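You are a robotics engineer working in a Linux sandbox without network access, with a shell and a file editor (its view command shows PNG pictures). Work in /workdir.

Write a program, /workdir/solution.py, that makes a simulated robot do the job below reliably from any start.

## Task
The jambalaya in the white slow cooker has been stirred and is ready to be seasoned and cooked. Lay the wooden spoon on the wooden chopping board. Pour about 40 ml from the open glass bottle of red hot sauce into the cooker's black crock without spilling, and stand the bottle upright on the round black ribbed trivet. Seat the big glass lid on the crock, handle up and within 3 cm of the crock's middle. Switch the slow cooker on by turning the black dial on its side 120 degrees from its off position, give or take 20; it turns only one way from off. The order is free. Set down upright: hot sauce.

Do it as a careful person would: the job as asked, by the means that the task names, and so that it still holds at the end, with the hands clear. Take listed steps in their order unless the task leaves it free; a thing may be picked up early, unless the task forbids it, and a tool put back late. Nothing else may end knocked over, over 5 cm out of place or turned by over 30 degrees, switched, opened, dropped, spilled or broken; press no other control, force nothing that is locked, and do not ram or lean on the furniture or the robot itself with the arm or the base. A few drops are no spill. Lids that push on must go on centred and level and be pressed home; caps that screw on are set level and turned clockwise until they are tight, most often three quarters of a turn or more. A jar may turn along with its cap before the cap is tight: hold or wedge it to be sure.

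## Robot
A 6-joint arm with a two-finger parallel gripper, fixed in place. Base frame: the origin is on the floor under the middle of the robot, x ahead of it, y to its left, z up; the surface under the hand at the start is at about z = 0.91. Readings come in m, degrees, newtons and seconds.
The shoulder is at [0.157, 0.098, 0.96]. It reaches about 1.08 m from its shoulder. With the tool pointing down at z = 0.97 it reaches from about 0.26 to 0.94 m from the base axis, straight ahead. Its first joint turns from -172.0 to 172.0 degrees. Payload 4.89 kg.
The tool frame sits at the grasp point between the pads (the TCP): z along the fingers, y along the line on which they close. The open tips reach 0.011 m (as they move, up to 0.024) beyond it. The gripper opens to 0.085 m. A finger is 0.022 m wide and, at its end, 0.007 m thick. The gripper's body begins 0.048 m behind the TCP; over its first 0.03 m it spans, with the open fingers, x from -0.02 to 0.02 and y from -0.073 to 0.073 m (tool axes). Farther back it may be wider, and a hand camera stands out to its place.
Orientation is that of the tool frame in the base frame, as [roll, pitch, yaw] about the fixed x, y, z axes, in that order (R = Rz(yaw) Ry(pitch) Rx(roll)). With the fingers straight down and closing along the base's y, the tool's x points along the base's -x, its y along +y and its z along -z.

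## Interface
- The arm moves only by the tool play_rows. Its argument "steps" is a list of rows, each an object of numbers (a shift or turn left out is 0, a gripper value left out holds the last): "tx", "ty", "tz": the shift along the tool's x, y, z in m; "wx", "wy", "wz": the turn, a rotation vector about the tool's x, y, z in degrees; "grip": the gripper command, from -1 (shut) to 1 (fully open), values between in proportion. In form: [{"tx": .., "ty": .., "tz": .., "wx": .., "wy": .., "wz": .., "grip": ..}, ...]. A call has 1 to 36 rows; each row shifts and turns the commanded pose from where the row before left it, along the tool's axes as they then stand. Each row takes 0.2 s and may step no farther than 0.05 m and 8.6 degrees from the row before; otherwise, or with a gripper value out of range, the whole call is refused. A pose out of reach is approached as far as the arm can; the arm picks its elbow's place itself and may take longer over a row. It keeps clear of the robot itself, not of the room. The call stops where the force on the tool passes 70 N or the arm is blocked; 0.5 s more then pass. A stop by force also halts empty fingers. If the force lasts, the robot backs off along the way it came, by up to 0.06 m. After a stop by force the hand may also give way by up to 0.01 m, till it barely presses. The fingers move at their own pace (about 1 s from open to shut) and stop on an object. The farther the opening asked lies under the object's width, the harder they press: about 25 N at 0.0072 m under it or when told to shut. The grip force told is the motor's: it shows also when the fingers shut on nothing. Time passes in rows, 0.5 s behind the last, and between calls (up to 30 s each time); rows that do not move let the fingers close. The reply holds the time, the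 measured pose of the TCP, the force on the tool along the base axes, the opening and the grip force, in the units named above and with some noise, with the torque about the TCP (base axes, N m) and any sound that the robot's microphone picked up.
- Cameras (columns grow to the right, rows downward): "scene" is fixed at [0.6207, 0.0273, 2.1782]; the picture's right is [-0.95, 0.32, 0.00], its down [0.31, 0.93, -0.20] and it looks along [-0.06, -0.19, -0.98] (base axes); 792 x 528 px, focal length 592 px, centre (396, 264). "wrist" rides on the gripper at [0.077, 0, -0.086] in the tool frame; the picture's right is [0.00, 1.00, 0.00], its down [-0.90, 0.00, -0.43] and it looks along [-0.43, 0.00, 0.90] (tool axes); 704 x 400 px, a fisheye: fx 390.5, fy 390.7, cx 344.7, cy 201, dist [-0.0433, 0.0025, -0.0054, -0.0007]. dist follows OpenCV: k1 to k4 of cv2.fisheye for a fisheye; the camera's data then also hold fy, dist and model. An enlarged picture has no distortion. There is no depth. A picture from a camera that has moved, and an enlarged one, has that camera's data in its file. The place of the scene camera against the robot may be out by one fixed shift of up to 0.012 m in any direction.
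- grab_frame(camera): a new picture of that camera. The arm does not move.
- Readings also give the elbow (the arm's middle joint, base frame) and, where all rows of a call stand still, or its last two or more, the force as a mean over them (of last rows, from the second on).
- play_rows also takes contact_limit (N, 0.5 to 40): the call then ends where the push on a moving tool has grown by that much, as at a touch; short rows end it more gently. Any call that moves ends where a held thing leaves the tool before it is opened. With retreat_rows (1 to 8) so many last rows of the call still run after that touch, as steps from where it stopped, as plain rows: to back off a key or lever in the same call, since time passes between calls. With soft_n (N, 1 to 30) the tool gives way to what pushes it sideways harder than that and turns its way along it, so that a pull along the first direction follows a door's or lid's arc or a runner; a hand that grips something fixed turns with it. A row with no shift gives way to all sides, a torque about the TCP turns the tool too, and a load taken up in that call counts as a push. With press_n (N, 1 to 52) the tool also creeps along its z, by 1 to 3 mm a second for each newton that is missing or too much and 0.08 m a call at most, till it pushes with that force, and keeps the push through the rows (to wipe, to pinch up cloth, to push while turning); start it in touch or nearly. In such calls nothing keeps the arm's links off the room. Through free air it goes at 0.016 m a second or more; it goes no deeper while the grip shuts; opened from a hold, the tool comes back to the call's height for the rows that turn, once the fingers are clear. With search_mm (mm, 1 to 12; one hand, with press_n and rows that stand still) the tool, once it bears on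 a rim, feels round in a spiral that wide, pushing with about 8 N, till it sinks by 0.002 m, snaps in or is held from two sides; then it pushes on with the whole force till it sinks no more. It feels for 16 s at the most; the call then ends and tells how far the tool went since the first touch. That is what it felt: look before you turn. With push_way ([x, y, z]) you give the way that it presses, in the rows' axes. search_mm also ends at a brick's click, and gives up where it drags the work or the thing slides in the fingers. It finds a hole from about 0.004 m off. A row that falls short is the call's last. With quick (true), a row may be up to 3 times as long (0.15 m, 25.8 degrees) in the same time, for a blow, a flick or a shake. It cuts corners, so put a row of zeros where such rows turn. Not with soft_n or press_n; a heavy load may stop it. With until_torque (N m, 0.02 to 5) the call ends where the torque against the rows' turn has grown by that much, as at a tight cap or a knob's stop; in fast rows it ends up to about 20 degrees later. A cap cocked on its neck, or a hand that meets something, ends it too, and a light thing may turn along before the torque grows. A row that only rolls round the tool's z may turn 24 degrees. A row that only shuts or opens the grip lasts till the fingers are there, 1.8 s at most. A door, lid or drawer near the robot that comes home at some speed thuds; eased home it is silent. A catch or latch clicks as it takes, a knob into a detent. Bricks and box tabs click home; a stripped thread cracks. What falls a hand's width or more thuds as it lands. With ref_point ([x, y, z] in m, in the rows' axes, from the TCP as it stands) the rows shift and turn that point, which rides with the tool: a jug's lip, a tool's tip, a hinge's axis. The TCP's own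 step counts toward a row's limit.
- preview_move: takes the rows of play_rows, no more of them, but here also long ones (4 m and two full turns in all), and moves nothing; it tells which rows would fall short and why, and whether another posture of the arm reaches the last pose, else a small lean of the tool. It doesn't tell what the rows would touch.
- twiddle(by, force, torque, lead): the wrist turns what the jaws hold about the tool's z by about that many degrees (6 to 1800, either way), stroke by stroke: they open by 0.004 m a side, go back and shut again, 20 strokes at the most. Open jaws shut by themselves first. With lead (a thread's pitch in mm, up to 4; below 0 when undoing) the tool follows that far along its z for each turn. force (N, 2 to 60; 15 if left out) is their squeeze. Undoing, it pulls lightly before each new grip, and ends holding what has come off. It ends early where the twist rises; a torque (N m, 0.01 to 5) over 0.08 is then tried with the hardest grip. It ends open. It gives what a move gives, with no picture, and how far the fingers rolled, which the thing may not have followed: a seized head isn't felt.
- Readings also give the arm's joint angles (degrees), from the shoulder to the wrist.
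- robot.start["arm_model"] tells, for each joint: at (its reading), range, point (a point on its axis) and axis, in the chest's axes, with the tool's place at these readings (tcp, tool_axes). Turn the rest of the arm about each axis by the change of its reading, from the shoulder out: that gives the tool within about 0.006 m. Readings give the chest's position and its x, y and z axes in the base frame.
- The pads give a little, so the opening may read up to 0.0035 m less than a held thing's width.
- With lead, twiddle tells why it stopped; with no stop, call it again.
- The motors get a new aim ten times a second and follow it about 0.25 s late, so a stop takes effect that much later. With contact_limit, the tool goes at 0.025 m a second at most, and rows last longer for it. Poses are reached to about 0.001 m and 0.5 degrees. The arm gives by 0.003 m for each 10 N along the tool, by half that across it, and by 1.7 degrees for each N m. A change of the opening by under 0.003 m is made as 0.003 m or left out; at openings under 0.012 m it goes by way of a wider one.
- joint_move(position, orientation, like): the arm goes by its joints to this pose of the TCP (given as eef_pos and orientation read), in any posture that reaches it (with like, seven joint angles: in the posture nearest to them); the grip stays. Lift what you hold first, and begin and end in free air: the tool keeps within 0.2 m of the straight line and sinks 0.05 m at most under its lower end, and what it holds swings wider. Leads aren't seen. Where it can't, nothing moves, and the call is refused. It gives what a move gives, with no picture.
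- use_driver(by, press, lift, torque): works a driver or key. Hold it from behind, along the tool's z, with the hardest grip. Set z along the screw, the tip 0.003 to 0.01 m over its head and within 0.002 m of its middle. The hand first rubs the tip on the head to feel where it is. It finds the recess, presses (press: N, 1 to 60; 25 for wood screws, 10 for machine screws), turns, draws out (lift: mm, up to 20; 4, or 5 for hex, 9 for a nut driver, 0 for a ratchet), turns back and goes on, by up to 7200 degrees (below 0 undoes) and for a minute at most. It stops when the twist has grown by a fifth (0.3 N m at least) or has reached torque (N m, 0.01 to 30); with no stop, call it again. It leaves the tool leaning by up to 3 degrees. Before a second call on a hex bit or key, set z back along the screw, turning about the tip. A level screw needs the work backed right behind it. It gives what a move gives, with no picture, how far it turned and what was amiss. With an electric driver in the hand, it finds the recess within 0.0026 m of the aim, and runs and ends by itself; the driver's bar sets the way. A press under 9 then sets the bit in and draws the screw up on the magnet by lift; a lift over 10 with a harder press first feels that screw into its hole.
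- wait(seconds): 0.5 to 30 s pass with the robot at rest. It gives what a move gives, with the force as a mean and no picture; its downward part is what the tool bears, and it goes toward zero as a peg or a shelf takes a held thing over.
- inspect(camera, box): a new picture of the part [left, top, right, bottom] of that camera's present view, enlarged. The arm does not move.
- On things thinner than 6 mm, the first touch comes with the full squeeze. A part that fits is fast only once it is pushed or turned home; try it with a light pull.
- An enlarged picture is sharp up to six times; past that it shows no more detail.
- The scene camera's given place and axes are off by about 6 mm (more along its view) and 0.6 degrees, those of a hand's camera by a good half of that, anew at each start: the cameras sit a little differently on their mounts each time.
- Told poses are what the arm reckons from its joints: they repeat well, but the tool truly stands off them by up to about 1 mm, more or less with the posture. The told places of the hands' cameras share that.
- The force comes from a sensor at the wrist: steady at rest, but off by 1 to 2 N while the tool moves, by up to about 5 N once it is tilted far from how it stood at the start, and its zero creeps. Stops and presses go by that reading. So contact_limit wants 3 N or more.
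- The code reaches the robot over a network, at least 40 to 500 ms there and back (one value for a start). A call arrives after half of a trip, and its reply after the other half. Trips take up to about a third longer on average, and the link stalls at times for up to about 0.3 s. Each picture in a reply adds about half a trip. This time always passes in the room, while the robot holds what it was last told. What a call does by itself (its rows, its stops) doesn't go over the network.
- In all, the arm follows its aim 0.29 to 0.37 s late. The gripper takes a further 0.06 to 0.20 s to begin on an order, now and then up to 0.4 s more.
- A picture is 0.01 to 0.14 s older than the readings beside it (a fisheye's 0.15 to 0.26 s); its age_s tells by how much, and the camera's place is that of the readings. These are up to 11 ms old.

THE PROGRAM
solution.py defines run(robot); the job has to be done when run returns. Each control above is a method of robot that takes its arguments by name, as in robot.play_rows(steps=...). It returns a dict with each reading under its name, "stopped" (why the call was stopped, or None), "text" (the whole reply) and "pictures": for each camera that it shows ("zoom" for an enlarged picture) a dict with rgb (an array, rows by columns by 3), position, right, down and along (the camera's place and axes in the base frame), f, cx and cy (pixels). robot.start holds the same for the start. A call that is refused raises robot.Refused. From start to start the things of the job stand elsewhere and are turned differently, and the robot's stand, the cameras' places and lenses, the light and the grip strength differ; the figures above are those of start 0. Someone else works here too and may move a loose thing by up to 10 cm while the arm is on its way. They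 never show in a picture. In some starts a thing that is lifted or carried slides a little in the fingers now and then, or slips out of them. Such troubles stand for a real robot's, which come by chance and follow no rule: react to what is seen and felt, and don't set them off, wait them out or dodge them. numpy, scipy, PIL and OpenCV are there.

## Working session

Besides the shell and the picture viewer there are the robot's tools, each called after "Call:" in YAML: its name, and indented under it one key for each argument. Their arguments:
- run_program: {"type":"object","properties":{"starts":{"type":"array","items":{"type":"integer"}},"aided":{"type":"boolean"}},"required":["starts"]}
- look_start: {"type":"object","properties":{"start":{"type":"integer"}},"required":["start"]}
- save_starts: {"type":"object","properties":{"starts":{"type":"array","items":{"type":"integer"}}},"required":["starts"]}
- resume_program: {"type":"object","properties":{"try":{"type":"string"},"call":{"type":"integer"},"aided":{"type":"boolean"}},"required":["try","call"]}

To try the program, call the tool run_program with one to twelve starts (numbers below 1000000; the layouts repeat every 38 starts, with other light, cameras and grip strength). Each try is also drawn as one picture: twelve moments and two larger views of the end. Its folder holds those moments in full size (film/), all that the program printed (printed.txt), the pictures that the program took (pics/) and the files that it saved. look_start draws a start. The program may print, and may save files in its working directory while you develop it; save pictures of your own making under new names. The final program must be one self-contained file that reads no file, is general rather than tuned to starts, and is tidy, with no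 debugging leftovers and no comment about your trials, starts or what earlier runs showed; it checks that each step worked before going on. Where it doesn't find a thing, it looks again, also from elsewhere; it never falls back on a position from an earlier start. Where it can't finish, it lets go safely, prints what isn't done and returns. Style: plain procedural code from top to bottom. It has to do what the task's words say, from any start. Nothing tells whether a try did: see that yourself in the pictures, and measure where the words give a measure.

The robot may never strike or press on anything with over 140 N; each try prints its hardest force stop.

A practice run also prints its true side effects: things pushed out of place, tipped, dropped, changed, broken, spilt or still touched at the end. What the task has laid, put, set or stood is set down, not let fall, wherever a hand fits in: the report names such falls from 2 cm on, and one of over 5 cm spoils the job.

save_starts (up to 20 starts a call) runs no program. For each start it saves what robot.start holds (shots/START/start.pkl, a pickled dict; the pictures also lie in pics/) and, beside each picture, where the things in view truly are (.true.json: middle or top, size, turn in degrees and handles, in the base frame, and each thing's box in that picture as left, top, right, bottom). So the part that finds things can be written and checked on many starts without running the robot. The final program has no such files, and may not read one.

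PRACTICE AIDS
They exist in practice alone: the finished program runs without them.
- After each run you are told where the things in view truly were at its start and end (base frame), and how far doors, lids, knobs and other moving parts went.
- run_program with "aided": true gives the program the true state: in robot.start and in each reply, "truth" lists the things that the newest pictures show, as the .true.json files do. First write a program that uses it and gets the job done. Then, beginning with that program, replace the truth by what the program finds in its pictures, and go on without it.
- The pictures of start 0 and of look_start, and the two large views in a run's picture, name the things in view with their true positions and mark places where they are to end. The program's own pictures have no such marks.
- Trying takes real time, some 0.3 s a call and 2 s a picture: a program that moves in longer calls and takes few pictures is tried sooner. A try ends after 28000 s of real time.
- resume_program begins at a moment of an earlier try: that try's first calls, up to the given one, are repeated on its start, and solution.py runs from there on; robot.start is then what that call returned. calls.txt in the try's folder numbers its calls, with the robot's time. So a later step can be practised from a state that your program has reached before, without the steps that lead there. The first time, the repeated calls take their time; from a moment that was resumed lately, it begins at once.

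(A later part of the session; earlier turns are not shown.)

```bash
cd /workdir && sed -n 420,800p solution.py
```

```text
    return {**picture, "maps": maps}


def sample(picture, name, points):
    """A map's values at points in the base frame; NaN where they cannot be seen."""
    u, v = np.moveaxis(np.nan_to_num(project(picture, points), nan=-9), -1, 0)
    return ndimage.map_coordinates(picture["maps"][name], [v, u], order=1, cval=np.nan)


# ---------------------------------------------------------------- what the things look like
# A shape is a list of terms (weight, map, inner, outer), with probe points in the thing's own axes.
# The map should be high at the inner points and low at the outer ones; either may be None.

def across(points, normals, gaps):
    """Pairs of probes on the two sides of an outline, at several gaps from it."""
    reach = np.reshape(gaps, (-1, 1, 1)) * np.broadcast_to(normals, np.shape(points))
    return (points - reach).reshape(-1, 3), (points + reach).reshape(-1, 3)


def arc(radius, height, count, middle=0, span=360):
    return radius * heading(middle + span * ((np.arange(count) + 0.5) / count - 0.5)) + height * UP


def rim(radius, height, gaps, count=24, middle=0, span=360):
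    return across(arc(radius, height, count, middle, span), arc(1, 0, count, middle, span), gaps)


def sides(stations, gaps):
    """Probes across the two sides of an outline that is given as rows of (x, half width, z)."""
    stations = np.asarray(stations, float)
    normals = np.repeat([[0, 1, 0], [0, -1, 0]], len(stations), axis=0)
    return across(np.vstack([stations, stations * [1, -1, 1]]), normals, gaps)


def ends(x, ys, z, gaps):
    """Probes across the two ends of an outline."""
    points = np.array([[sign * x, y, z] for sign in (1, -1) for y in ys])
    return across(points, np.sign(points) * [1, 0, 0], gaps)


def crock_shape():
    handles = np.vstack([arc(r, h, 3, a, 20) for a in (0, 180) for r, h in ((0.143, 0.195), (0.165, 0.135))])
    return [(0.7, "dark", *rim(CROCK_RADIUS, 0.193, [0.0015, 0.004, 0.009, 0.018, 0.035])),
            (0.1, "dark", arc(0.118, 0.195, 12), None), (0.05, "red", arc(0.06, 0.17, 12), None),
            (0.1, "dark", handles, None), (0.05, "red", None, arc(0.16, 0.193, 12))]


def spoon_shape(against):
    """The bowl lies toward +x, and is stained red."""
    x = np.linspace(-0.14, 0.14, 15)
    half = np.interp(x, [-0.15, 0, 0.04, 0.07, 0.1, 0.12, 0.15], [0.0105, 0.0095, 0.0135, 0.025, 0.029, 0.0275, 0.013])
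    spine = np.column_stack([x, 0 * x, 0 * x + 0.005])
    outline = spine + np.outer(half, [0, 1, 0])
    stain = np.linspace([0.06, 0, 0.005], [0.11, 0, 0.005], 8)
    return [(0.4, against, *sides(outline, [0.002, 0.005, 0.009])), (0.15, "wood", spine, None),
            (0.2, against, np.vstack([spine, spine]), sides(outline, [0.016])[1]),
            (0.1, against, *ends(0.15, [-0.004, 0.004], 0.005, [0.003, 0.008, 0.016])),
            (0.15, "stain", stain, stain * [-1, 1, 1] + [0.105, 0, 0])]


def board_shape():
    gaps = [0.006, 0.016, 0.03]
    edge = [[x, BOARD_WIDTH / 2 - 0.004, BOARD_TOP] for x in np.linspace(-0.15, 0.15, 8)]
    face = np.array([[x, y, BOARD_TOP] for x in np.linspace(-0.13, 0.13, 4) for y in (-0.07, 0, 0.07)])
    return [(0.45, "wood", *sides(edge, gaps)), (0.1, "wood", face, None),
            (0.45, "wood", *ends(BOARD_LENGTH / 2 - 0.004, np.linspace(-0.1, 0.1, 6), BOARD_TOP, gaps))]


def trivet_shape():
    face = np.vstack([arc(0.03, TRIVET_TOP, 5), arc(0.06, TRIVET_TOP, 11)])
    return [(0.85, "dark", *rim(TRIVET_RADIUS, 0.014, [0.003, 0.008, 0.016])), (0.1, "dark", face, None),
            (0.05, "red", None, face)]


def bottle_shape():
    """The camera stands toward +x. The body is red from foot to label, and the clear neck wears a red ring."""
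    gaps = [0.0015, 0.004, 0.008]
    wall = [[0, 0.022, h] for h in (0.005, 0.01, 0.014, 0.03, 0.045, 0.06, 0.075, 0.083)]
    body = np.vstack([arc(0.02, h, 3, 0, 120) for h in (0.008, 0.03, 0.055, 0.08)])
    return [(0.4, "red", *sides(wall, gaps)), (0.1, "red", body, None),
            (0.25, "red", *across(arc(0.02, 0.003, 7, 0, 120), arc(0.7, -0.7, 7, 0, 120), gaps)),
            (0.1, "red", arc(0.02, 0.07, 5, 0, 120), arc(0.008, 0.145, 5, 0, 120)),
            (0.15, "red", arc(0.0125, 0.167, 7, 0, 160), None)]


def lid_shape():
    """The dark plate under the handle, the slightly grey glass, and the steel rim, which may look bright or dark."""
    glass, steel, beside = (arc(LID_RADIUS + out, h, 36) for out, h in ((-0.016, 0.012), (-0.002, 0.004), (0.012, 0)))
    return [(0.45, "dark", *rim(0.034, 0.031, [0.002, 0.005, 0.011, 0.02], 16)), (0.2, "dim", glass, beside),
            (0.15, "edge", steel, beside), (0.15, "edge", steel, glass),
            (0.05, "dark", None, np.vstack([arc(0.065, 0.025, 12), arc(0.09, 0.015, 12)]))]


def seated_lid_shape():
    """On the black crock, the lid's steel rim is a bright ring."""
    ring = arc(0.112, 0.006, 36)
    return [(0.25, "shade", arc(0.112 + gap, 0.006, 36), ring) for gap in (-0.011, -0.006, 0.006, 0.011)]


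def handle_shape():
    """The lid's handle is an arch that spans along x."""
    spokes = heading(np.linspace(15, 165, 25))[:, [0, 2, 1]]
    arch = 0.045 * UP + 0.026 * spokes
    tube = np.vstack([arch + 0.003 * way for way in (spokes, -spokes, heading(90), heading(-90))])
    return [(1.0, "dark", tube, None)]


def dial_shape():
    """In the dial's axes: z points out of the cooker and x up. A dark display lies just below the dial."""
    return [(0.5, "dark", *rim(0.025, 0.003, [0.0007, 0.002, 0.005], 24, 0, 270)),
            (0.35, "shade", *rim(0.025, 0.003, [0.005, 0.012], 24, 0, 250)),
            (0.15, "dark", arc(0.012, 0.015, 10), None)]


def foot_shape():
    """The foot of the held bottle, with the camera toward +x."""
    gaps, wall = [0.0005, 0.0012, 0.003], np.linspace([0.003, 0.0215, 0.006], [0.003, 0.0215, 0.013], 6)
    return [(0.5, "red", *across(arc(0.021, 0.004, 11, 0, 120), -UP, gaps)), (0.5, "red", *sides(wall, gaps))]


def wet_foot_shape():
    """The end of the sauce in a tipped bottle, between the directions x and y."""
    return [(1.0, "red", *across(arc(0.0205, 0.004, 15, 20, 120), -UP, [0.0007, 0.002, 0.004]))]


def fingers_shape():
    """The ends and inner edges of the open pads, in the tool's axes."""
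    gaps, half = [0.0006, 0.0015, 0.003], FULL_OPENING / 2
    tips = [[x, sign * (half + y), 0.009] for sign in (1, -1)
            for x, y in ((0.011, 0.005), (0.011, 0.002), (0.007, 0), (0.002, 0), (-0.003, 0), (-0.008, 0))]
    edges = [[-0.011, sign * half, z] for sign in (1, -1) for z in np.linspace(-0.015, 0.006, 6)]
    return [(0.5, "dark", *across(tips, [0, 0, 1], gaps)), (0.5, "dark", *across(edges, [-1, 0, 0], gaps))]


def shape_of(name, place):
    if name == "spoon":
        return spoon_shape("wood" if on_crock(place) else "dim")
    if name == "lid":
        return seated_lid_shape() if on_crock(place) else lid_shape()
    return {"crock": crock_shape, "board": board_shape, "trivet": trivet_shape, "bottle": bottle_shape}[name]()


# ---------------------------------------------------------------- finding

def likeness(picture, shape, places, rotations):
    """For each pose, how much the picture looks like the shape there (up to 1), and the share in view."""
    total, seen = 0, 0
    for weight, name, inner, outer in shape:
        value = np.mean([sign * sample(picture, name, places[:, None] + points @ np.swapaxes(rotations, -1, -2))
                         for sign, points in ((1, inner), (-1, outer)) if points is not None], axis=0)
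        total = total + weight * np.nan_to_num(np.clip(value, -1, 1)).mean(axis=1)
        seen = seen + weight * np.isfinite(value).mean(axis=1)
    return total / np.sqrt(np.maximum(seen, 0.01)), seen


def refine(picture, shape, pose, shifts, turns=(), spread=1):
    """Shift and turn a pose till the shape fits best: first by up to spread of the given steps, then by ever less."""
    ways = np.array([[*shift, 0, 0, 0] for shift in shifts] + [[0, 0, 0, *spin] for spin in turns])
    size = 1.0
    for _ in range(25):
        steps = (np.indices([2 * spread + 1] * len(ways)).reshape(len(ways), -1).T + spread) % (2 * spread + 1) - spread
        moves = size * steps @ ways
        places = pose[0] + moves[:, :3]
        rotations = Rotation.from_rotvec(moves[:, 3:], degrees=True).as_matrix() @ pose[1]
        scores, seen = likeness(picture, shape, places, rotations)
        best, spread = scores.argmax(), 1
        pose = places[best], rotations[best]
        size *= 0.5 if best == 0 else 0.9
        if size < 0.05:
            break
    return SimpleNamespace(pose=pose, place=pose[0], score=scores[best], seen=seen[best])


def refine_ring(picture, fit):
    """The lid may ride on the crock's rim, raised and tilted.
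    Only a bright ring counts: the bare crock has faint ones."""
    view = axes(fit.place - picture["position"], UP).T * [[0.003], [0.003], [0.007]]
    fit = refine(picture, seated_lid_shape(), fit.pose, view, 3 * np.eye(3)[:2], spread=2)
    fit.score *= 1 - np.mean(sample(picture, "shade", fit.place + arc(0.112, 0.006, 36) @ fit.pose[1].T) > 1.2)
    return fit


def in_frame(picture, points, margin):
    size = np.array(picture["rgb"].shape[1::-1])
    return (np.abs(project(picture, points) / size - 0.5) < 0.5 + margin).all(axis=-1)


def search(picture, name, middle, reach, keep=3):
    """The best fits of an upright thing within reach of a place and at its height, best first."""
    step, yaws = {"crock": (0.025, range(0, 180, 30)), "spoon": (0.012, range(0, 360, 8)),
                  "board": (0.035, range(0, 180, 20)), "trivet": (0.02, None), "bottle": (0.01, None),
                  "lid": (0.007, None)}[name]
    shape = shape_of(name, middle)
    places = np.mgrid[-reach:reach + step:step, -reach:reach + step:step, 0:1].reshape(3, -1).T
    places = middle + places[np.linalg.norm(places, axis=1) <= reach + step]
    places = places[(np.hypot(*(places - SHOULDER)[:, :2].T) > 0.2) & in_frame(picture, places, 0.1)]
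    if not len(places):
        return []
    to_camera = angle_of((picture["position"] - places).T)
    turnings = [np.full(len(places), yaw) for yaw in yaws] if yaws else [to_camera]
    scores = np.array([likeness(picture, shape, places, turn(UP, turning))[0] for turning in turnings])
    fits = []
    for _ in range(keep):
        k, best = np.unravel_index(scores.argmax(), scores.shape)
        shifts = step / 2 * heading(to_camera[best] + np.array([0, 90]))
        turns = [UP * yaws.step / 2] if yaws else []
        fit = refine(picture, shape, standing(places[best], turnings[k][best]), shifts, turns)
        fits.append(refine_ring(picture, fit) if name == "lid" and on_crock(middle) else fit)
        scores[:, np.linalg.norm(places - places[best], axis=1) < 0.05] = -9
    return sorted(fits, key=lambda fit: -fit.score)


def handle_direction(picture, place):
    """Which way the handle of the lid spans, from the part of it that shows beyond its dark plate."""
    plate = place + np.vstack([arc(radius, 0.03, 30) for radius in (0.01, 0.02, 0.03)])
    picture = masked(picture, balls_at(plate, 0.007))
    yaws = np.arange(0, 180, 2)
    scores, seen = likeness(picture, handle_shape(), np.tile(place, (len(yaws), 1)), turn(UP, yaws))
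    return yaws[ndimage.gaussian_filter1d(scores * np.sqrt(seen), 2, mode="wrap").argmax()]


# ---------------------------------------------------------------- looking

def look(job, camera="wrist", box=None):
    """A new picture with its maps. The open fingers, where they show, tell how the hand camera sits on its mount."""
    pause(job)
    reply = job.robot.inspect(camera=camera, box=box) if box else job.robot.grab_frame(camera=camera)
    picture = with_maps(reply["pictures"]["zoom" if box else camera])
    if camera == "wrist":
        tool = tool_pose(job)
        if job.now["opening"] > FULL_OPENING - 0.001:
            fit = refine(picture, fingers_shape(), tool, 0.002 * tool[1].T, spread=5)
            if fit.score > job.mount_score:
                job.mount, job.mount_score = tool[1].T @ (tool[0] - fit.place), fit.score
        picture["position"] = picture["position"] + tool[1] @ job.mount
    return picture


def scene_guesses(job, name, picture):
    """The places within the arm's reach where the scene camera sees the like of a thing, likeliest first."""
    hidden = [robot_balls(job)]
    if "crock" in job.things and name != "crock":
        hidden.append(balls_along(job.things["crock"][0] + 0.12 * UP, job.things["crock"][0] + 0.17 * UP, 0.15, 2))
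    reach = 0.95 if name in ("crock", "board") else 0.82
    fits = search(masked(picture, np.vstack(hidden)), name, SHOULDER * [1, 1, 0] + COUNTER * UP, reach, keep=5)
    return [fit.pose for fit in fits if fit.score > 0.2]


def guesses(job, name):
    """Where to look for a thing: where it was, where the scene camera sees its like, and then all round."""
    if name in job.things:
        yield job.things[name]
    if name in ("spoon", "lid") and "crock" in job.things:
        yield shifted(job.things["crock"], (CROCK_TOP if name == "spoon" else LID_SEAT) * UP)
    yield from scene_guesses(job, name, look(job, "scene"))
    for radius in (0.65, 0.38):
        for angle in (0, -35, -70, 35, 70):
            yield standing(SHOULDER * [1, 1, 0] + COUNTER * UP + radius * heading(angle))


def viewpoint(job, name, place, side=0):
    """A pose high above the counter from which the hand camera sees a thing at a place, past what the hand holds."""
    target = place + UP * {"crock": CROCK_TOP, "bottle": 0.06, "lid": 0.04}.get(name, 0)
    steepest = 42 if job.holding or name in ("bottle", "lid") else 62
    side += job.side + 30 * ("bottle" in (name, job.holding))
    asides = (0.6, -0.6) if job.holding else (0,)
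    options = []
    for nearer, flatter, swing, aside in product((0, 0.05), (0, 10), range(-60, 121, 10), asides):
        direction, slope = bearing(target) + swing, steepest - flatter
        distance = (0.44 if name == "board" else 0.37) - nearer
        eye = target - distance * pointing(direction, slope) @ [0, aside, 1]
        rotation = pointing(direction, 60 if job.holding else slope + CAMERA_PITCH)
        tcp = eye - rotation @ CAMERA_PLACE
        cramped = max(0.4 - apart(tcp - HAND / 2 * rotation[:, 2], SHOULDER), 0)
        options.append((abs(swing - side) + 1200 * nearer + 6 * flatter + 1000 * cramped, (tcp, rotation)))
    return roomiest(job, [[pose] for _, pose in sorted(options, key=lambda option: option[0])])[0]


def behind_cooker(job, picture, place):
    sight = balls_along(picture["position"], place, 0, 30)
    return "crock" in job.things and gap_to_post(sight, job.things["crock"][0], COOKER_RADIUS, CROCK_TOP) < 0


def spot(job, name, picture, guess=None, least=0.42):
    """Find a thing in a picture near a guess, or near where it was, and note where it is.
    Returns how far off that was, or None if nothing there has the least likeness to it."""
    place, rotation = guess or job.things[name]
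    fits = search(masked(picture, robot_balls(job)), name, place, 0.16)
    if name != "crock" and not on_crock(place):
        fits = [fit for fit in fits if not behind_cooker(job, picture, fit.place)]
    if not fits or fits[0].score < least:
        return None
    off = apart(fits[0].place, place)
    if name == "lid":
        job.things[name] = fits[0].place, rotation
    elif name != "crock" or not job.holding or off > 0.035:  # An empty hand gets the better view of the crock.
        job.things[name] = fits[0].pose
    return off


def still_there(job, name, within):
    """Look from here whether a thing is still in its place."""
    off = spot(job, name, look(job), least=0.3)
    return off is not None and off < within


def find(job, name):
    """Look, from changing sides, till a thing is near the middle of the hand camera's picture. Returns that picture."""
    for guess, side in zip(guesses(job, name), cycle((0, 40, -40))):
        for _ in range(3):
            try:
                travel(job, viewpoint(job, name, guess[0], side))
            except NoRoom:
                break
            picture = look(job)
            off = spot(job, name, picture, guess, 0.55 if name == "spoon" else 0.42)
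            if off is None:
                break
            if off < 0.05:
                return picture
            guess = job.things[name]
    raise Failed(f"the {name} was not found")


# ---------------------------------------------------------------- taking and putting

def load_of(name):
    """Balls that cover a thing, in its own axes."""
    if name == "spoon":
        return np.vstack([balls_along([-0.14, 0, 0], [0.05, 0, 0], 0.016, 16),
                          balls_along([0.07, 0, 0], [0.125, 0, 0], 0.033)])
    if name == "bottle":
        return np.vstack([balls_along(0.01 * UP, 0.11 * UP, 0.025, 11), balls_along(0.13 * UP, 0.175 * UP, 0.015)])
    return np.vstack([balls_at(arc(LID_RADIUS - 0.003, 0.004, 48), 0.007), [[0, 0, 0.036, 0.036]]])


def grasps(job, name):
    """The ways to grasp a thing, best first, each as the poses by which the hand comes in."""
    place, rotation = job.things[name]
    direction = bearing(place) + wrap(angle_of(rotation[:, 0]) - bearing(place), 180)
    if name == "spoon":
        point = place + 0.02 * rotation[:, 0] + UP * (0.017 if on_crock(place) else 0.024)
        ways, back, up = [(direction, dip) for dip in (90, 80, 70)], 0.055, 0.14
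    elif name == "bottle":
        point = place + BOTTLE_GRASP * UP
        ways, back, up = [(bearing(place) + swing, 30) for swing in BOTTLE_SWINGS], 0.12, 0.04
    else:
        point = place + 0.066 * UP
        ways, back, up = [(direction + flip, dip) for dip in (70, 80) for flip in (0, 180)], 0.04, 0.11
    options = []
    for direction, dip in ways:
        rotation = pointing(direction, dip)
        above, near = point - back * heading(direction) + up * UP, point - 0.05 * rotation[:, 2]
        grasp = point - 0.005 * (name == "bottle") * heading(direction)
        options.append([(tcp, rotation) for tcp in (above, (above + near) / 2, near, grasp)])
    return options


def approach(job, name):
    """Bring the open fingers round a thing, looking on the way whether it is still there."""
    how = dict(enough=0.025, without=[name, "crock"] if name == "spoon" else [name], tips=False)
    travel(job, roomiest(job, grasps(job, name), **how)[0])
    if not still_there(job, name, 0.03):
        raise Failed(f"the {name} is no longer where it was")
    above, *stages, grasp = roomiest(job, grasps(job, name), **how)
    travel(job, above)
    planned = job.things[name]
    for pose in stages:
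        if move(job, pose, 0.015):
            raise Failed(f"the hand met something on its way to the {name}")
        if not still_there(job, name, 0.1 if name == "spoon" else 0.015):
            raise Failed(f"the {name} is no longer where it was")
        job.things[name] = planned
    set_opening(job, FULL_OPENING if name == "bottle" else 0.06)
    if move(job, grasp, 0.005, contact_limit=6):
        rise = (tool_pose(job)[0] - grasp[0] + 0.005) * UP
        if name != "spoon" or rise[2] > 2 * BOARD_TOP:
            raise Failed(f"the fingers met the {name} too early")
        move(job, shifted(grasp, rise))  # The fingertips have met the board, and closing makes them longer.
        job.things[name] = shifted(planned, rise)
```

```bash
cd /workdir && sed -n 800,1175p solution.py
```

```text
def take(job, name):
    """Find a thing, grasp it and lift it."""
    picture = find(job, name)
    place = job.things[name][0]
    if name == "lid" and not on_crock(place):
        job.things[name] = standing(place, handle_direction(picture, place))
    approach(job, name)
    set_opening(job, 0)
    tool = tool_pose(job)
    job.holding, job.grip = name, compose(inverse(tool), job.things[name])
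    job.load = balls_carried(job.grip, load_of(name))
    if not well_held(job):
        raise Failed(f"the fingers did not close on the {name} as they should")
    if move(job, shifted(tool, 0.08 * UP), 0.006):
        raise Failed(f"the {name} did not come up")


def holding_at(job, pose):
    """The tool's pose for what it holds to have this pose."""
    return compose(pose, inverse(job.grip))


def facing(job, place, direction):
    """The upright pose of the held thing at a place, with the tool pointing along a compass direction."""
    return standing(place, direction + 90 - angle_of(job.grip[1][1]))


def check_lean(job):
    """The bottle can turn between the pads. Note how it is held now, from how near the camera its foot is."""
    picture = look(job)
    place, rotation = compose(tool_pose(job), job.grip)
    rotation = axes(rotation[:, 2], picture["position"] - place)
    view = axes(place - picture["position"], rotation[:, 2]).T * [[0.0015], [0.0005], [0.004]]
    fit = refine(picture, foot_shape(), (place, rotation), view, spread=12)
    if fit.score > 0.5:
        nearer, _, higher = rotation.T @ (fit.place - place)
        job.grip = compose((np.zeros(3), turn([0, 1, 0], angle_of([BOTTLE_GRASP - higher, nearer]))), job.grip)


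def lower(job, goal):
    """Lower the held thing toward the tool's goal. Returns whether something came to bear it about there."""
    touched = move(job, shifted(goal, -0.008 * UP), 0.004, contact_limit=10 if job.holding == "lid" else 5)
    return bool(touched) and tool_pose(job)[0][2] < goal[0][2] + 0.035


def let_go(job):
    """Open the fingers and draw back from between things."""
    set_opening(job, FULL_OPENING if job.holding in ("bottle", None) else 0.055)
    job.holding, job.load = None, np.zeros((0, 4))
    move(job, drawn_back(tool_pose(job), 0.09), 0.012)
    set_opening(job, FULL_OPENING)


def put(job, places, support=None):
    """Set the held thing down in the first of some poses for which the arm has room.
    Let go of it only when it is borne, and its support is seen to be under it."""
    name = job.holding
    goals = [holding_at(job, pose) for pose in places]
    options = [[shifted(goal, 0.06 * UP), goal, drawn_back(goal, 0.09)] for goal in goals]
    above, goal, _ = roomiest(job, options, enough=0.025, tips=False)
    travel(job, above)
    if not lower(job, goal) or (support and not still_there(job, support, 0.05)):
        move(job, above, 0.01)
        raise Failed(f"the {name} did not come to rest where it should")
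    job.things[name] = compose(goal, job.grip)
    let_go(job)


def put_back(job):
    """After a mishap, set down what is still held where it came from, or else right here, and clear the hand."""
    if job.holding == "bottle" and well_held(job):
        check_lean(job)
    for way_back in (True, True, False):
        try:
            if job.holding and job.now["opening"] > 0.003:
                goal = holding_at(job, job.things[job.holding])
                if way_back and apart(goal[0], tool_pose(job)[0]) > 0.015:
                    travel(job, shifted(goal, 0.11 * UP))
                here = tool_pose(job)
                lower(job, shifted(here, (goal[0] - here[0]) * UP))
            break
        except (Failed, job.robot.Refused) as trouble:
            print(trouble)
    if job.holding or tool_pose(job)[0][2] < COUNTER + 0.2 or job.now["opening"] < FULL_OPENING - 0.005:
        let_go(job)


# ---------------------------------------------------------------- the sauce

def volume(tilt, level):
    """The sauce in the tipped bottle when its surface is at this level above the middle of the foot."""
    h, t = np.linspace(BOTTLE_BORE[0, 0], BOTTLE_HEIGHT, 360), np.radians(tilt)
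    r = np.interp(h, *BOTTLE_BORE.T)
    y = np.clip((level - h * np.cos(t)) / np.sin(t) / r, -1, 1)
    return 1e6 * (h[-1] - h[0]) * (r * r * (np.pi - np.arccos(y) + y * np.sqrt(1 - y * y))).mean()


def tilt_for(amount, height, below):
    """The tilt at which so much sauce reaches a point at a height in the bottle, so far below its axis."""
    tilts = np.arange(60, 97, 0.1)
    levels = height * np.cos(np.radians(tilts)) - below * np.sin(np.radians(tilts))
    return tilts[np.abs([volume(tilt, level) - amount for tilt, level in zip(tilts, levels)]).argmin()]


def bottle_tilt(job):
    return np.degrees(np.arccos(np.clip(compose(tool_pose(job), job.grip)[1][2, 2], -1, 1)))


def sauce_left(job):
    """How much sauce the tipped bottle holds, from where the bare glass above its label turns from red to clear.
    None if no such edge shows."""
    picture = look(job, box=[145, 0, 545, 400])
    place, rotation = compose(tool_pose(job), job.grip)
    toward = rotation.T @ (picture["position"] - place)
    x, y = rotation @ heading(angle_of(toward)), rotation @ heading(angle_of(toward) + 90)
    foot = np.column_stack([x, -np.sign(y[2]) * y, rotation[:, 2]])
    fit = refine(picture, wet_foot_shape(), (place, foot), [0.002 * rotation[:, 2]], spread=12)
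    if fit.score < 0.3:
        raise Failed("the bottle has slid too far in the fingers")
    place = fit.place
    eye = rotation.T @ (picture["position"] - place)
    heights = np.linspace(0.095, 0.103, 5)
    wall = np.vstack([arc(np.interp(h, *BOTTLE_BORE.T), h, 120, angle_of(eye), 110) for h in heights])
    # A point of the wall looks red if the line of sight through it dips under the sauce's surface inside the bottle.
    rays = wall[:, None] + (wall - eye)[:, None] * np.linspace(0, 0.5, 100)[:, None]
    inside = np.hypot(rays[..., 0], rays[..., 1]) < np.interp(rays[..., 2], *BOTTLE_BORE.T) + 1e-6
    lowest = np.where(inside, rays @ rotation[2], np.inf).min(axis=1)
    tint = sample(picture, "tint", place + (wall * GLASS_LENS) @ rotation.T).clip(0, 0.45)
    levels = np.arange(lowest.min() + 0.0015, lowest.max() - 0.0015, 0.00005)
    offsets = (levels[:, None] - lowest[np.isfinite(tint)]) / 0.001
    weights = offsets * np.exp(-offsets ** 2 / 2)
    under, over = (w @ tint[np.isfinite(tint)] / (w.sum(axis=1) + 1e-9) for w in (weights.clip(0), (-weights).clip(0)))
    edge = (under - over).argmax()
    if under[edge] - over[edge] < 0.15:
        return None
    return volume(bottle_tilt(job), levels[edge])


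def pouring(job, direction, tilt):
    """The tool's pose with the bottle's mouth over the crock and the bottle tipped about a compass direction."""
    rotation = turn(heading(direction), tilt) @ facing(job, UP, direction + 5)[1]
    height = CROCK_TOP + 0.09 + 0.2 * max(np.cos(np.radians(tilt)), 0) ** 1.5
    mouth = job.things["crock"][0] + 0.02 * heading(direction + 90) + height * UP
    return holding_at(job, (mouth - BOTTLE_HEIGHT * rotation[:, 2], rotation))


def tip(job, direction, tilt):
    now = bottle_tilt(job)
    if follow(job, [pouring(job, direction, t) for t in np.linspace(now, tilt, int(abs(tilt - now) / 3) + 2)[1:]]):
        raise Failed("the bottle could not be tipped")


def gauge(job, direction, expected):
    """Measure the sauce, with the bottle tipped so that it comes up to the shoulder but stays short of the neck."""
    for _ in range(7):
        tip(job, direction, tilt_for(expected, BOTTLE_BORE[2, 0], 0.019))
        pause(job, 1.5)
        left = sauce_left(job)
        if left and abs(left - expected) < 8:
            return left
        expected = left or max(expected - 15, 30)
    raise Failed("the sauce's level cannot be seen")


def pour(job):
    """Pour in rounds, each a little steeper, and measure what is left in the bottle after each."""
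    find(job, "crock")
    directions = bearing(job.things["crock"][0]) + np.array([55, 60, 50, 65, 45, 70, 75, 80, 40])
    options = [[pouring(job, direction, tilt) for tilt in (0, 30, 60, 80, 96)] for direction in directions]
    chosen = roomiest(job, options, enough=0.02)
    direction = next(direction for direction, poses in zip(directions, options) if poses is chosen)
    travel(job, chosen[0])
    try:
        left = gauge(job, direction, 105)
        job.sauce = job.sauce or left
        # The thick sauce stops running while it stands above the lip, so the first round stays short of the dose.
        tilt = tilt_for(job.sauce - DOSE - 5, *BOTTLE_BORE[-1])
        for _ in range(10):
            job.poured = job.sauce - left
            if job.poured > DOSE - DOSE_SLACK:
                return
            tip(job, direction, tilt)
            pause(job, 6)
            tilt, before = bottle_tilt(job), left
            left = gauge(job, direction, max(before - DOSE / 2, job.sauce - DOSE))
            if left > before + 6:
                raise Failed("the sauce's level does not make sense")
            tilt += (left - job.sauce + DOSE) / ML_PER_DEGREE
        raise Failed("too little sauce comes out")
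    finally:
        tip(job, direction, 0)


# ---------------------------------------------------------------- the dial

def dial_at(job, angle):
    """The pose of a dial on the cooker's side at this compass angle: z points out and x up."""
    return job.things["crock"][0] + DIAL_HEIGHT * UP + COOKER_RADIUS * heading(angle), axes(heading(angle), UP)


def spot_dial(job, picture):
    """The dial's pose, if it shows on the side of the cooker that faces the camera."""
    middle = job.things["crock"][0]
    dials = [dial_at(job, angle_of(picture["position"] - middle) + angle) for angle in np.arange(-60, 60, 1.5)]
    scores = likeness(picture, dial_shape(), *map(np.array, zip(*dials)))[0]
    dial = dials[scores.argmax()]
    fit = refine(picture, dial_shape(), dial, 0.002 * dial[1].T[:2], spread=2)
    return (fit.place, axes((fit.place - middle) * [1, 1, 0], UP)) if fit.score > 0.55 else None


def find_dial(job):
    """Look round the cooker till the dial shows."""
    find(job, "crock")
    middle = job.things["crock"][0]
    for side in (125, 180, 235, 105):
        target, options = dial_at(job, bearing(middle) + side)[0], []
        for distance, slope in ((0.3, 40), (0.27, 40), (0.3, 50), (0.25, 50)):
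            for swing in (0, 15, -15, 30, -30):
                direction = bearing(middle) + side + 180 + swing
                rotation = pointing(direction, slope + CAMERA_PITCH)
                eye = target - distance * pointing(direction, slope)[:, 2]
                options.append([(eye - rotation @ CAMERA_PLACE, rotation)])
        try:
            travel(job, roomiest(job, options)[0])
        except NoRoom:
            continue
        dial = spot_dial(job, masked(look(job), robot_balls(job)))
        if dial:
            return dial
    raise Failed("the dial was not found")


def pointer_angle(picture, dial):
    """Where the dial's white pointer stands, clockwise from straight up."""
    angles = np.arange(0, 360, 2)
    line = np.stack([r * heading(angles) + (0.0185 - 0.2 * r) * UP for r in np.linspace(0.007, 0.018, 8)])
    shade = np.sort(sample(picture, "shade", dial[0] + line @ dial[1].T), axis=0)[3:].mean(axis=0)
    shade = ndimage.gaussian_filter1d(shade, 2, mode="wrap")
    if not np.median(shade) - shade.min() > 1.5:
        raise Failed("the dial's pointer cannot be seen")
    return -angles[shade.argmin()]


def on_dial(dial, dip, angle):
    """The tool's pose with its pads on the dial's sides, coming from above by dip, and turned clockwise by angle."""
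    out, t = dial[1][:, 2], np.radians(dip)
    rotation = turn(-out, angle) @ pointing(angle_of(-out), dip)
    slant = rotation[:, 2] - out * (rotation[:, 2] @ out)
    return dial[0] + out * (0.0205 * np.cos(t) + 0.011 * np.sin(t) + 0.002) - 0.014 * slant, rotation


def dial_reach(job, dial):
    """The dip and first angle that leave the arm most room for strokes of 30 degrees, and a pose to look from."""
    ways = [(dip, first) for dip in (25, 30, 35) for first in (-10, -20, 0, 10, 20, 30)]
    options = [[on_dial(dial, dip, first + angle) for angle in (0, 15, 30)] for dip, first in ways]
    options = [[shifted(drawn_back(poses[0], 0.06), 0.02 * UP)] + poses for poses in options]
    chosen = roomiest(job, options, enough=0.015, tips=False)
    return *next(way for way, poses in zip(ways, options) if poses is chosen), chosen[0]


def read_dial(job, dial):
    """Look at the dial from close by. Returns its pose and its pointer's angle."""
    travel(job, dial_reach(job, dial)[2])
    picture = look(job)
    dial = spot_dial(job, picture)
    if not dial:
        raise Failed("the dial does not show from close by")
    return (np.append(dial[0][:2], COUNTER + DIAL_HEIGHT), dial[1]), pointer_angle(picture, dial)


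def turn_dial(job, dial, by):
    """Turn the dial clockwise in short strokes, since the counter leaves the hand little room to roll."""
    dip, first, _ = dial_reach(job, dial)
    strokes = int(np.ceil(abs(by) / 31))
    angles = first + 15 + np.linspace(-0.5, 0.5, 11) * by / strokes
    stroke = [on_dial(dial, dip, angle) for angle in angles]
    set_opening(job, 0.06)
    stop = move(job, shifted(stroke[0], 0.025 * dial[1][:, 2]), 0.01) or move(job, stroke[0], 0.005, contact_limit=8)
    for count in range(strokes):
        if stop:
            break
        set_opening(job, 0)
        stop = abs(job.now["opening"] - 2 * DIAL_RADIUS) > 0.005 or follow(job, stroke[1:])
        set_opening(job, 0.06)
        if not stop and count + 1 < strokes:
            stop = follow(job, stroke[-3::-2])
    move(job, shifted(tool_pose(job), 0.03 * dial[1][:, 2]), 0.01)
    set_opening(job, FULL_OPENING)
    if stop:
        raise Failed("the fingers did not sit well on the dial")


# ---------------------------------------------------------------- the job

def together(job, name, other, within):
    """Look at a thing, and whether the middle of another is within some distance of its own."""
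    picture = find(job, name)
    return spot(job, other, picture) is not None and apart(job.things[name][0], job.things[other][0]) < within


def lay_spoon(job):
    find(job, "crock")
    find(job, "board")
    take(job, "spoon")
    place, rotation = job.things["board"]
    direction = bearing(place) + wrap(angle_of(rotation[:, 0]) - bearing(place), 180)
    put(job, [facing(job, place + BOARD_TOP * UP - nearer * heading(bearing(place)), direction + flip)
              for nearer in (0, 0.025) for flip in (0, 180)])
    if not together(job, "spoon", "board", 0.05):
        raise Failed("the spoon is not well on the board")


def check_crock_clear(job):
    if "spoon" not in job.things or on_crock(job.things["spoon"][0]):
        raise Failed("the spoon is in the way")


def season(job):
    check_crock_clear(job)
    take(job, "bottle")
    if job.poured <= DOSE - DOSE_SLACK:
        pour(job)
    find(job, "trivet")
    check_lean(job)
    place = job.things["trivet"][0] + TRIVET_TOP * UP
    put(job, [facing(job, place, bearing(place) + swing) for swing in BOTTLE_SWINGS], "trivet")
    if not together(job, "bottle", "trivet", 0.04):
        raise Failed("the bottle does not stand well on the trivet")


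def cover(job):
    check_crock_clear(job)
    find(job, "crock")
    take(job, "lid")
    place = job.things["crock"][0] + LID_SEAT * UP
    put(job, [facing(job, place, bearing(place) + swing) for swing in (0, 15, -15, 30)], "crock")
    if not together(job, "crock", "lid", 0.012):
        raise Failed("the lid is not seated")


def switch_on(job):
    dial = find_dial(job)
    for _ in range(4):
        dial, angle = read_dial(job, dial)
        if job.dial_off is None:
            job.dial_off = angle
        missing = wrap(job.dial_off + DIAL_TURN - angle)
        if abs(missing) < DIAL_SLACK:
            return travel(job, viewpoint(job, "crock", job.things["crock"][0]))
        turn_dial(job, dial, missing)
    raise Failed("the dial does not follow")


def run(robot):
    job = SimpleNamespace(robot=robot, now=robot.start, things={}, side=0, mount=np.zeros(3), mount_score=0.5,
                          holding=None, grip=None, load=np.zeros((0, 4)), sauce=None, poured=0.0, dial_off=None)
    scene = look(job, "scene")
    for name in ("crock", "board", "trivet", "bottle", "lid"):
        for pose in scene_guesses(job, name, scene)[:1]:
            job.things[name] = pose
    steps = [(lay_spoon, "spoon on the board"), (season, "sauce poured and bottle on the trivet"),
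             (cover, "lid on the crock"), (switch_on, "cooker switched on")]
    undone = []
    for step, aim in steps:
        for job.side in (0, 0, 40, -40, 20, -20):
            try:
                step(job)
                break
            except (Failed, robot.Refused) as trouble:
                print(trouble)
                put_back(job)
        else:
            undone.append(aim)
    print(f"Not done: {'; '.join(undone)}." if undone else "Done.", f"{job.poured:.0f} ml were poured.")
```

Call:
run_program:
  starts: [40,41,42,43,44,45]

```text
start 40: the program ran to its end; ended at 288 s after 154 calls; force stops 0; side effects: none; picture: runs/031_start40/film.png
truly, at the start (base frame, m): bamboo spoon middle [0.73, -0.25, 1.113], turned 165.0 degrees; chopping board top [0.45, -0.64, 0.92], turned -93.0 degrees; hot sauce bottle middle [0.458, -0.345, 1.001], turned -116.0 degrees; stoneware crock middle [0.75, -0.25, 1.043], turned 161.0 degrees; trivet top [0.42, -0.197, 0.928], turned -10.0 degrees; glass lid middle [0.47, 0.057, 0.949], turned 0.0 degrees; crock rim top [0.75, -0.25, 1.097], turned -90.0 degrees; heat dial middle [0.793, -0.124, 0.978], turned to 0.0 degrees (shut 0.0, open 180.0)
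truly, at the end (base frame, m): bamboo spoon middle [0.453, -0.641, 0.925], turned 90.0 degrees; chopping board top [0.45, -0.64, 0.92], turned -93.0 degrees; hot sauce bottle middle [0.425, -0.195, 1.019], turned -103.0 degrees; stoneware crock middle [0.749, -0.25, 1.043], turned 162.0 degrees; trivet top [0.42, -0.197, 0.928], turned -10.0 degrees; glass lid middle [0.751, -0.252, 1.136], turned -20.0 degrees; crock rim top [0.749, -0.25, 1.097], turned -89.0 degrees; slow cooker middle [0.749, -0.25, 0.998], turned 162.0 degrees
truly, parts that move: heat dial turns from 0 (shut) to 180 (open) degrees: 0 at the start, 0 to 119.7 on the way, 119.7 at the end; kitchen timer's dial turns from 0 (shut) to 355 (open) degrees: 0 at the start, 0 to 0 on the way, 0 at the end; top island drawer unit drawer slides from 0 (shut) to 475 (open) mm: 0 at the start, 0 to 0 on the way, 0 at the end; second island drawer unit drawer slides from 0 (shut) to 475 (open) mm: 0 at the start, 0 to 0 on the way, 0 at the end
Done. 38 ml were poured.

start 41: the program ran to its end; ended at 308 s after 154 calls; force stops 0; side effects: none; picture: runs/031_start41/film.png
truly, at the start (base frame, m): bamboo spoon middle [0.73, -0.2, 1.113], turned 165.0 degrees; chopping board top [0.45, -0.59, 0.92], turned -93.0 degrees; hot sauce bottle middle [0.321, -0.354, 1.001], turned 87.0 degrees; stoneware crock middle [0.75, -0.2, 1.043], turned 161.0 degrees; trivet top [0.4, -0.191, 0.928], turned 81.0 degrees; glass lid middle [0.419, 0.298, 0.949], turned -60.0 degrees; crock rim top [0.75, -0.2, 1.097], turned -90.0 degrees; trivet middle [0.4, -0.191, 0.919], turned 81.0 degrees
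truly, at the end (base frame, m): bamboo spoon middle [0.452, -0.592, 0.925], turned 90.0 degrees; chopping board top [0.45, -0.59, 0.92], turned -93.0 degrees; hot sauce bottle middle [0.407, -0.185, 1.019], turned 73.0 degrees; stoneware crock middle [0.75, -0.2, 1.043], turned 161.0 degrees; glass lid middle [0.748, -0.2, 1.136], turned 164.0 degrees; slow cooker middle [0.75, -0.2, 0.998], turned 161.0 degrees
truly, parts that move: kitchen timer's dial turns from 0 (shut) to 355 (open) degrees: 0 at the start, 0 to 0 on the way, 0 at the end; top island drawer unit drawer slides from 0 (shut) to 475 (open) mm: 0 at the start, 0 to 0 on the way, 0 at the end; second island drawer unit drawer slides from 0 (shut) to 475 (open) mm: 0 at the start, 0 to 0 on the way, 0 at the end; heat dial turns from 0 (shut) to 180 (open) degrees: 0 at the start, 0 to 123 on the way, 120 at the end
Done. 38 ml were poured.

start 42: the program ran to its end; ended at 316 s after 150 calls; force stops 0; side effects: none; picture: runs/031_start42/film.png
truly, at the start (base frame, m): bamboo spoon middle [0.78, -0.25, 1.113], turned 165.0 degrees; chopping board top [0.5, -0.64, 0.92], turned -93.0 degrees; hot sauce bottle middle [0.492, -0.385, 1.001], turned -139.0 degrees; stoneware crock middle [0.8, -0.25, 1.043], turned 161.0 degrees; trivet top [0.5, -0.21, 0.928], turned -90.0 degrees; glass lid middle [0.463, 0.125, 0.949], turned 62.0 degrees; crock rim top [0.8, -0.25, 1.097], turned -90.0 degrees; heat dial middle [0.843, -0.124, 0.978], turned to 0.0 degrees (shut 0.0, open 180.0); trivet middle [0.5, -0.21, 0.919], turned -90.0 degrees
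truly, at the end (base frame, m): bamboo spoon middle [0.49, -0.645, 0.925], turned 90.0 degrees; chopping board top [0.5, -0.64, 0.92], turned -93.0 degrees; hot sauce bottle middle [0.497, -0.215, 1.019], turned -124.0 degrees; stoneware crock middle [0.8, -0.25, 1.043], turned 161.0 degrees; trivet top [0.5, -0.21, 0.928], turned -90.0 degrees; glass lid middle [0.8, -0.252, 1.136], turned -19.0 degrees; crock rim top [0.8, -0.25, 1.097], turned -90.0 degrees; heat dial middle [0.843, -0.124, 0.978], turned to 120.5 degrees (shut 0.0, open 180.0); slow cooker middle [0.8, -0.25, 0.998], turned 161.0 degrees; trivet middle [0.5, -0.21, 0.919], turned -90.0 degrees
truly, parts that move: heat dial turns from 0 (shut) to 180 (open) degrees: 0 at the start, 0 to 121.9 on the way, 120.5 at the end; kitchen timer's dial turns from 0 (shut) to 355 (open) degrees: 0 at the start, 0 to 0 on the way, 0 at the end; top island drawer unit drawer slides from 0 (shut) to 475 (open) mm: 0 at the start, 0 to 0 on the way, 0 at the end; second island drawer unit drawer slides from 0 (shut) to 475 (open) mm: 0 at the start, 0 to 0 on the way, 0 at the end
Done. 39 ml were poured.

start 43: the program ran to its end; ended at 366 s after 162 calls; force stops 0; side effects: none; picture: runs/031_start43/film.png
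truly, at the start (base frame, m): bamboo spoon middle [0.78, -0.3, 1.113], turned 165.0 degrees; chopping board top [0.5, -0.69, 0.92], turned -93.0 degrees; hot sauce bottle middle [0.402, -0.42, 1.001], turned 68.0 degrees; stoneware crock middle [0.8, -0.3, 1.043], turned 161.0 degrees; trivet top [0.433, -0.219, 0.928], turned -175.0 degrees; glass lid middle [0.469, 0.062, 0.949], turned 169.0 degrees; crock rim top [0.8, -0.3, 1.097], turned -90.0 degrees; trivet middle [0.433, -0.219, 0.919], turned -175.0 degrees
truly, at the end (base frame, m): bamboo spoon middle [0.504, -0.681, 0.925], turned 90.0 degrees; chopping board top [0.5, -0.69, 0.92], turned -93.0 degrees; hot sauce bottle middle [0.434, -0.217, 1.019], turned 78.0 degrees; stoneware crock middle [0.8, -0.3, 1.043], turned 161.0 degrees; trivet top [0.433, -0.219, 0.928], turned -175.0 degrees; glass lid middle [0.8, -0.299, 1.136], turned 158.0 degrees; crock rim top [0.8, -0.3, 1.097], turned -90.0 degrees; slow cooker middle [0.8, -0.3, 0.998], turned 161.0 degrees
truly, parts that move: top island drawer unit drawer slides from 0 (shut) to 475 (open) mm: 0 at the start, 0 to 0 on the way, 0 at the end; kitchen timer's dial turns from 0 (shut) to 355 (open) degrees: 0 at the start, 0 to 0 on the way, 0 at the end; second island drawer unit drawer slides from 0 (shut) to 475 (open) mm: 0 at the start, 0 to 0 on the way, 0 at the end; heat dial turns from 0 (shut) to 180 (open) degrees: 0 at the start, 0 to 124.3 on the way, 119.8 at the end
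Done. 42 ml were poured.

start 44: the program ran to its end; ended at 324 s after 176 calls; force stops 0; side effects: none; picture: runs/031_start44/film.png
truly, at the start (base frame, m): bamboo spoon middle [0.78, -0.3, 1.113], turned 165.0 degrees; chopping board top [0.5, -0.69, 0.92], turned -93.0 degrees; hot sauce bottle middle [0.537, -0.453, 1.001], turned 18.0 degrees; stoneware crock middle [0.8, -0.3, 1.043], turned 161.0 degrees; trivet top [0.445, -0.246, 0.928], turned -123.0 degrees; glass lid middle [0.467, 0.084, 0.949], turned 69.0 degrees; crock rim top [0.8, -0.3, 1.097], turned -90.0 degrees
truly, at the end (base frame, m): bamboo spoon middle [0.492, -0.697, 0.925], turned 90.0 degrees; chopping board top [0.5, -0.69, 0.92], turned -93.0 degrees; hot sauce bottle middle [0.447, -0.243, 1.019], turned 30.0 degrees; stoneware crock middle [0.8, -0.3, 1.043], turned 161.0 degrees; glass lid middle [0.799, -0.3, 1.136], turned -22.0 degrees; crock rim top [0.8, -0.3, 1.097], turned -90.0 degrees; slow cooker middle [0.8, -0.3, 0.998], turned 161.0 degrees
truly, parts that move: kitchen timer's dial turns from 0 (shut) to 355 (open) degrees: 0 at the start, 0 to 0 on the way, 0 at the end; top island drawer unit drawer slides from 0 (shut) to 475 (open) mm: 0 at the start, 0 to 0 on the way, 0 at the end; second island drawer unit drawer slides from 0 (shut) to 475 (open) mm: 0 at the start, 0 to 0 on the way, 0 at the end; heat dial turns from 0 (shut) to 180 (open) degrees: 0 at the start, 0 to 127.2 on the way, 127.1 at the end
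the lid is no longer where it was
Done. 41 ml were poured.

start 45: the program ran to its end; ended at 332 s after 155 calls; force stops 0; side effects: none; picture: runs/031_start45/film.png
truly, at the start (base frame, m): bamboo spoon middle [0.73, -0.35, 1.113], turned 165.0 degrees; chopping board top [0.45, -0.74, 0.92], turned -93.0 degrees; hot sauce bottle middle [0.484, -0.504, 1.001], turned -2.0 degrees; stoneware crock middle [0.75, -0.35, 1.043], turned 161.0 degrees; trivet top [0.419, -0.276, 0.928], turned 0.0 degrees; glass lid middle [0.441, 0.018, 0.949], turned 168.0 degrees; crock rim top [0.75, -0.35, 1.097], turned -90.0 degrees; heat dial middle [0.793, -0.224, 0.978], turned to 0.0 degrees (shut 0.0, open 180.0); trivet middle [0.419, -0.276, 0.919], turned 0.0 degrees
truly, at the end (base frame, m): bamboo spoon middle [0.454, -0.741, 0.925], turned 90.0 degrees; chopping board top [0.45, -0.74, 0.92], turned -93.0 degrees; hot sauce bottle middle [0.428, -0.271, 1.019], turned 9.0 degrees; stoneware crock middle [0.75, -0.35, 1.043], turned 161.0 degrees; glass lid middle [0.75, -0.349, 1.136], turned 153.0 degrees; crock rim top [0.75, -0.35, 1.097], turned -90.0 degrees; slow cooker middle [0.75, -0.35, 0.998], turned 161.0 degrees
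truly, parts that move: heat dial turns from 0 (shut) to 180 (open) degrees: 0 at the start, 0 to 119 on the way, 119 at the end; kitchen timer's dial turns from 0 (shut) to 355 (open) degrees: 0 at the start, 0 to 0 on the way, 0 at the end; top island drawer unit drawer slides from 0 (shut) to 475 (open) mm: 0 at the start, 0 to 0 on the way, 0 at the end; second island drawer unit drawer slides from 0 (shut) to 475 (open) mm: 0 at the start, 0 to 0 on the way, 0 at the end
Done. 40 ml were poured.
```

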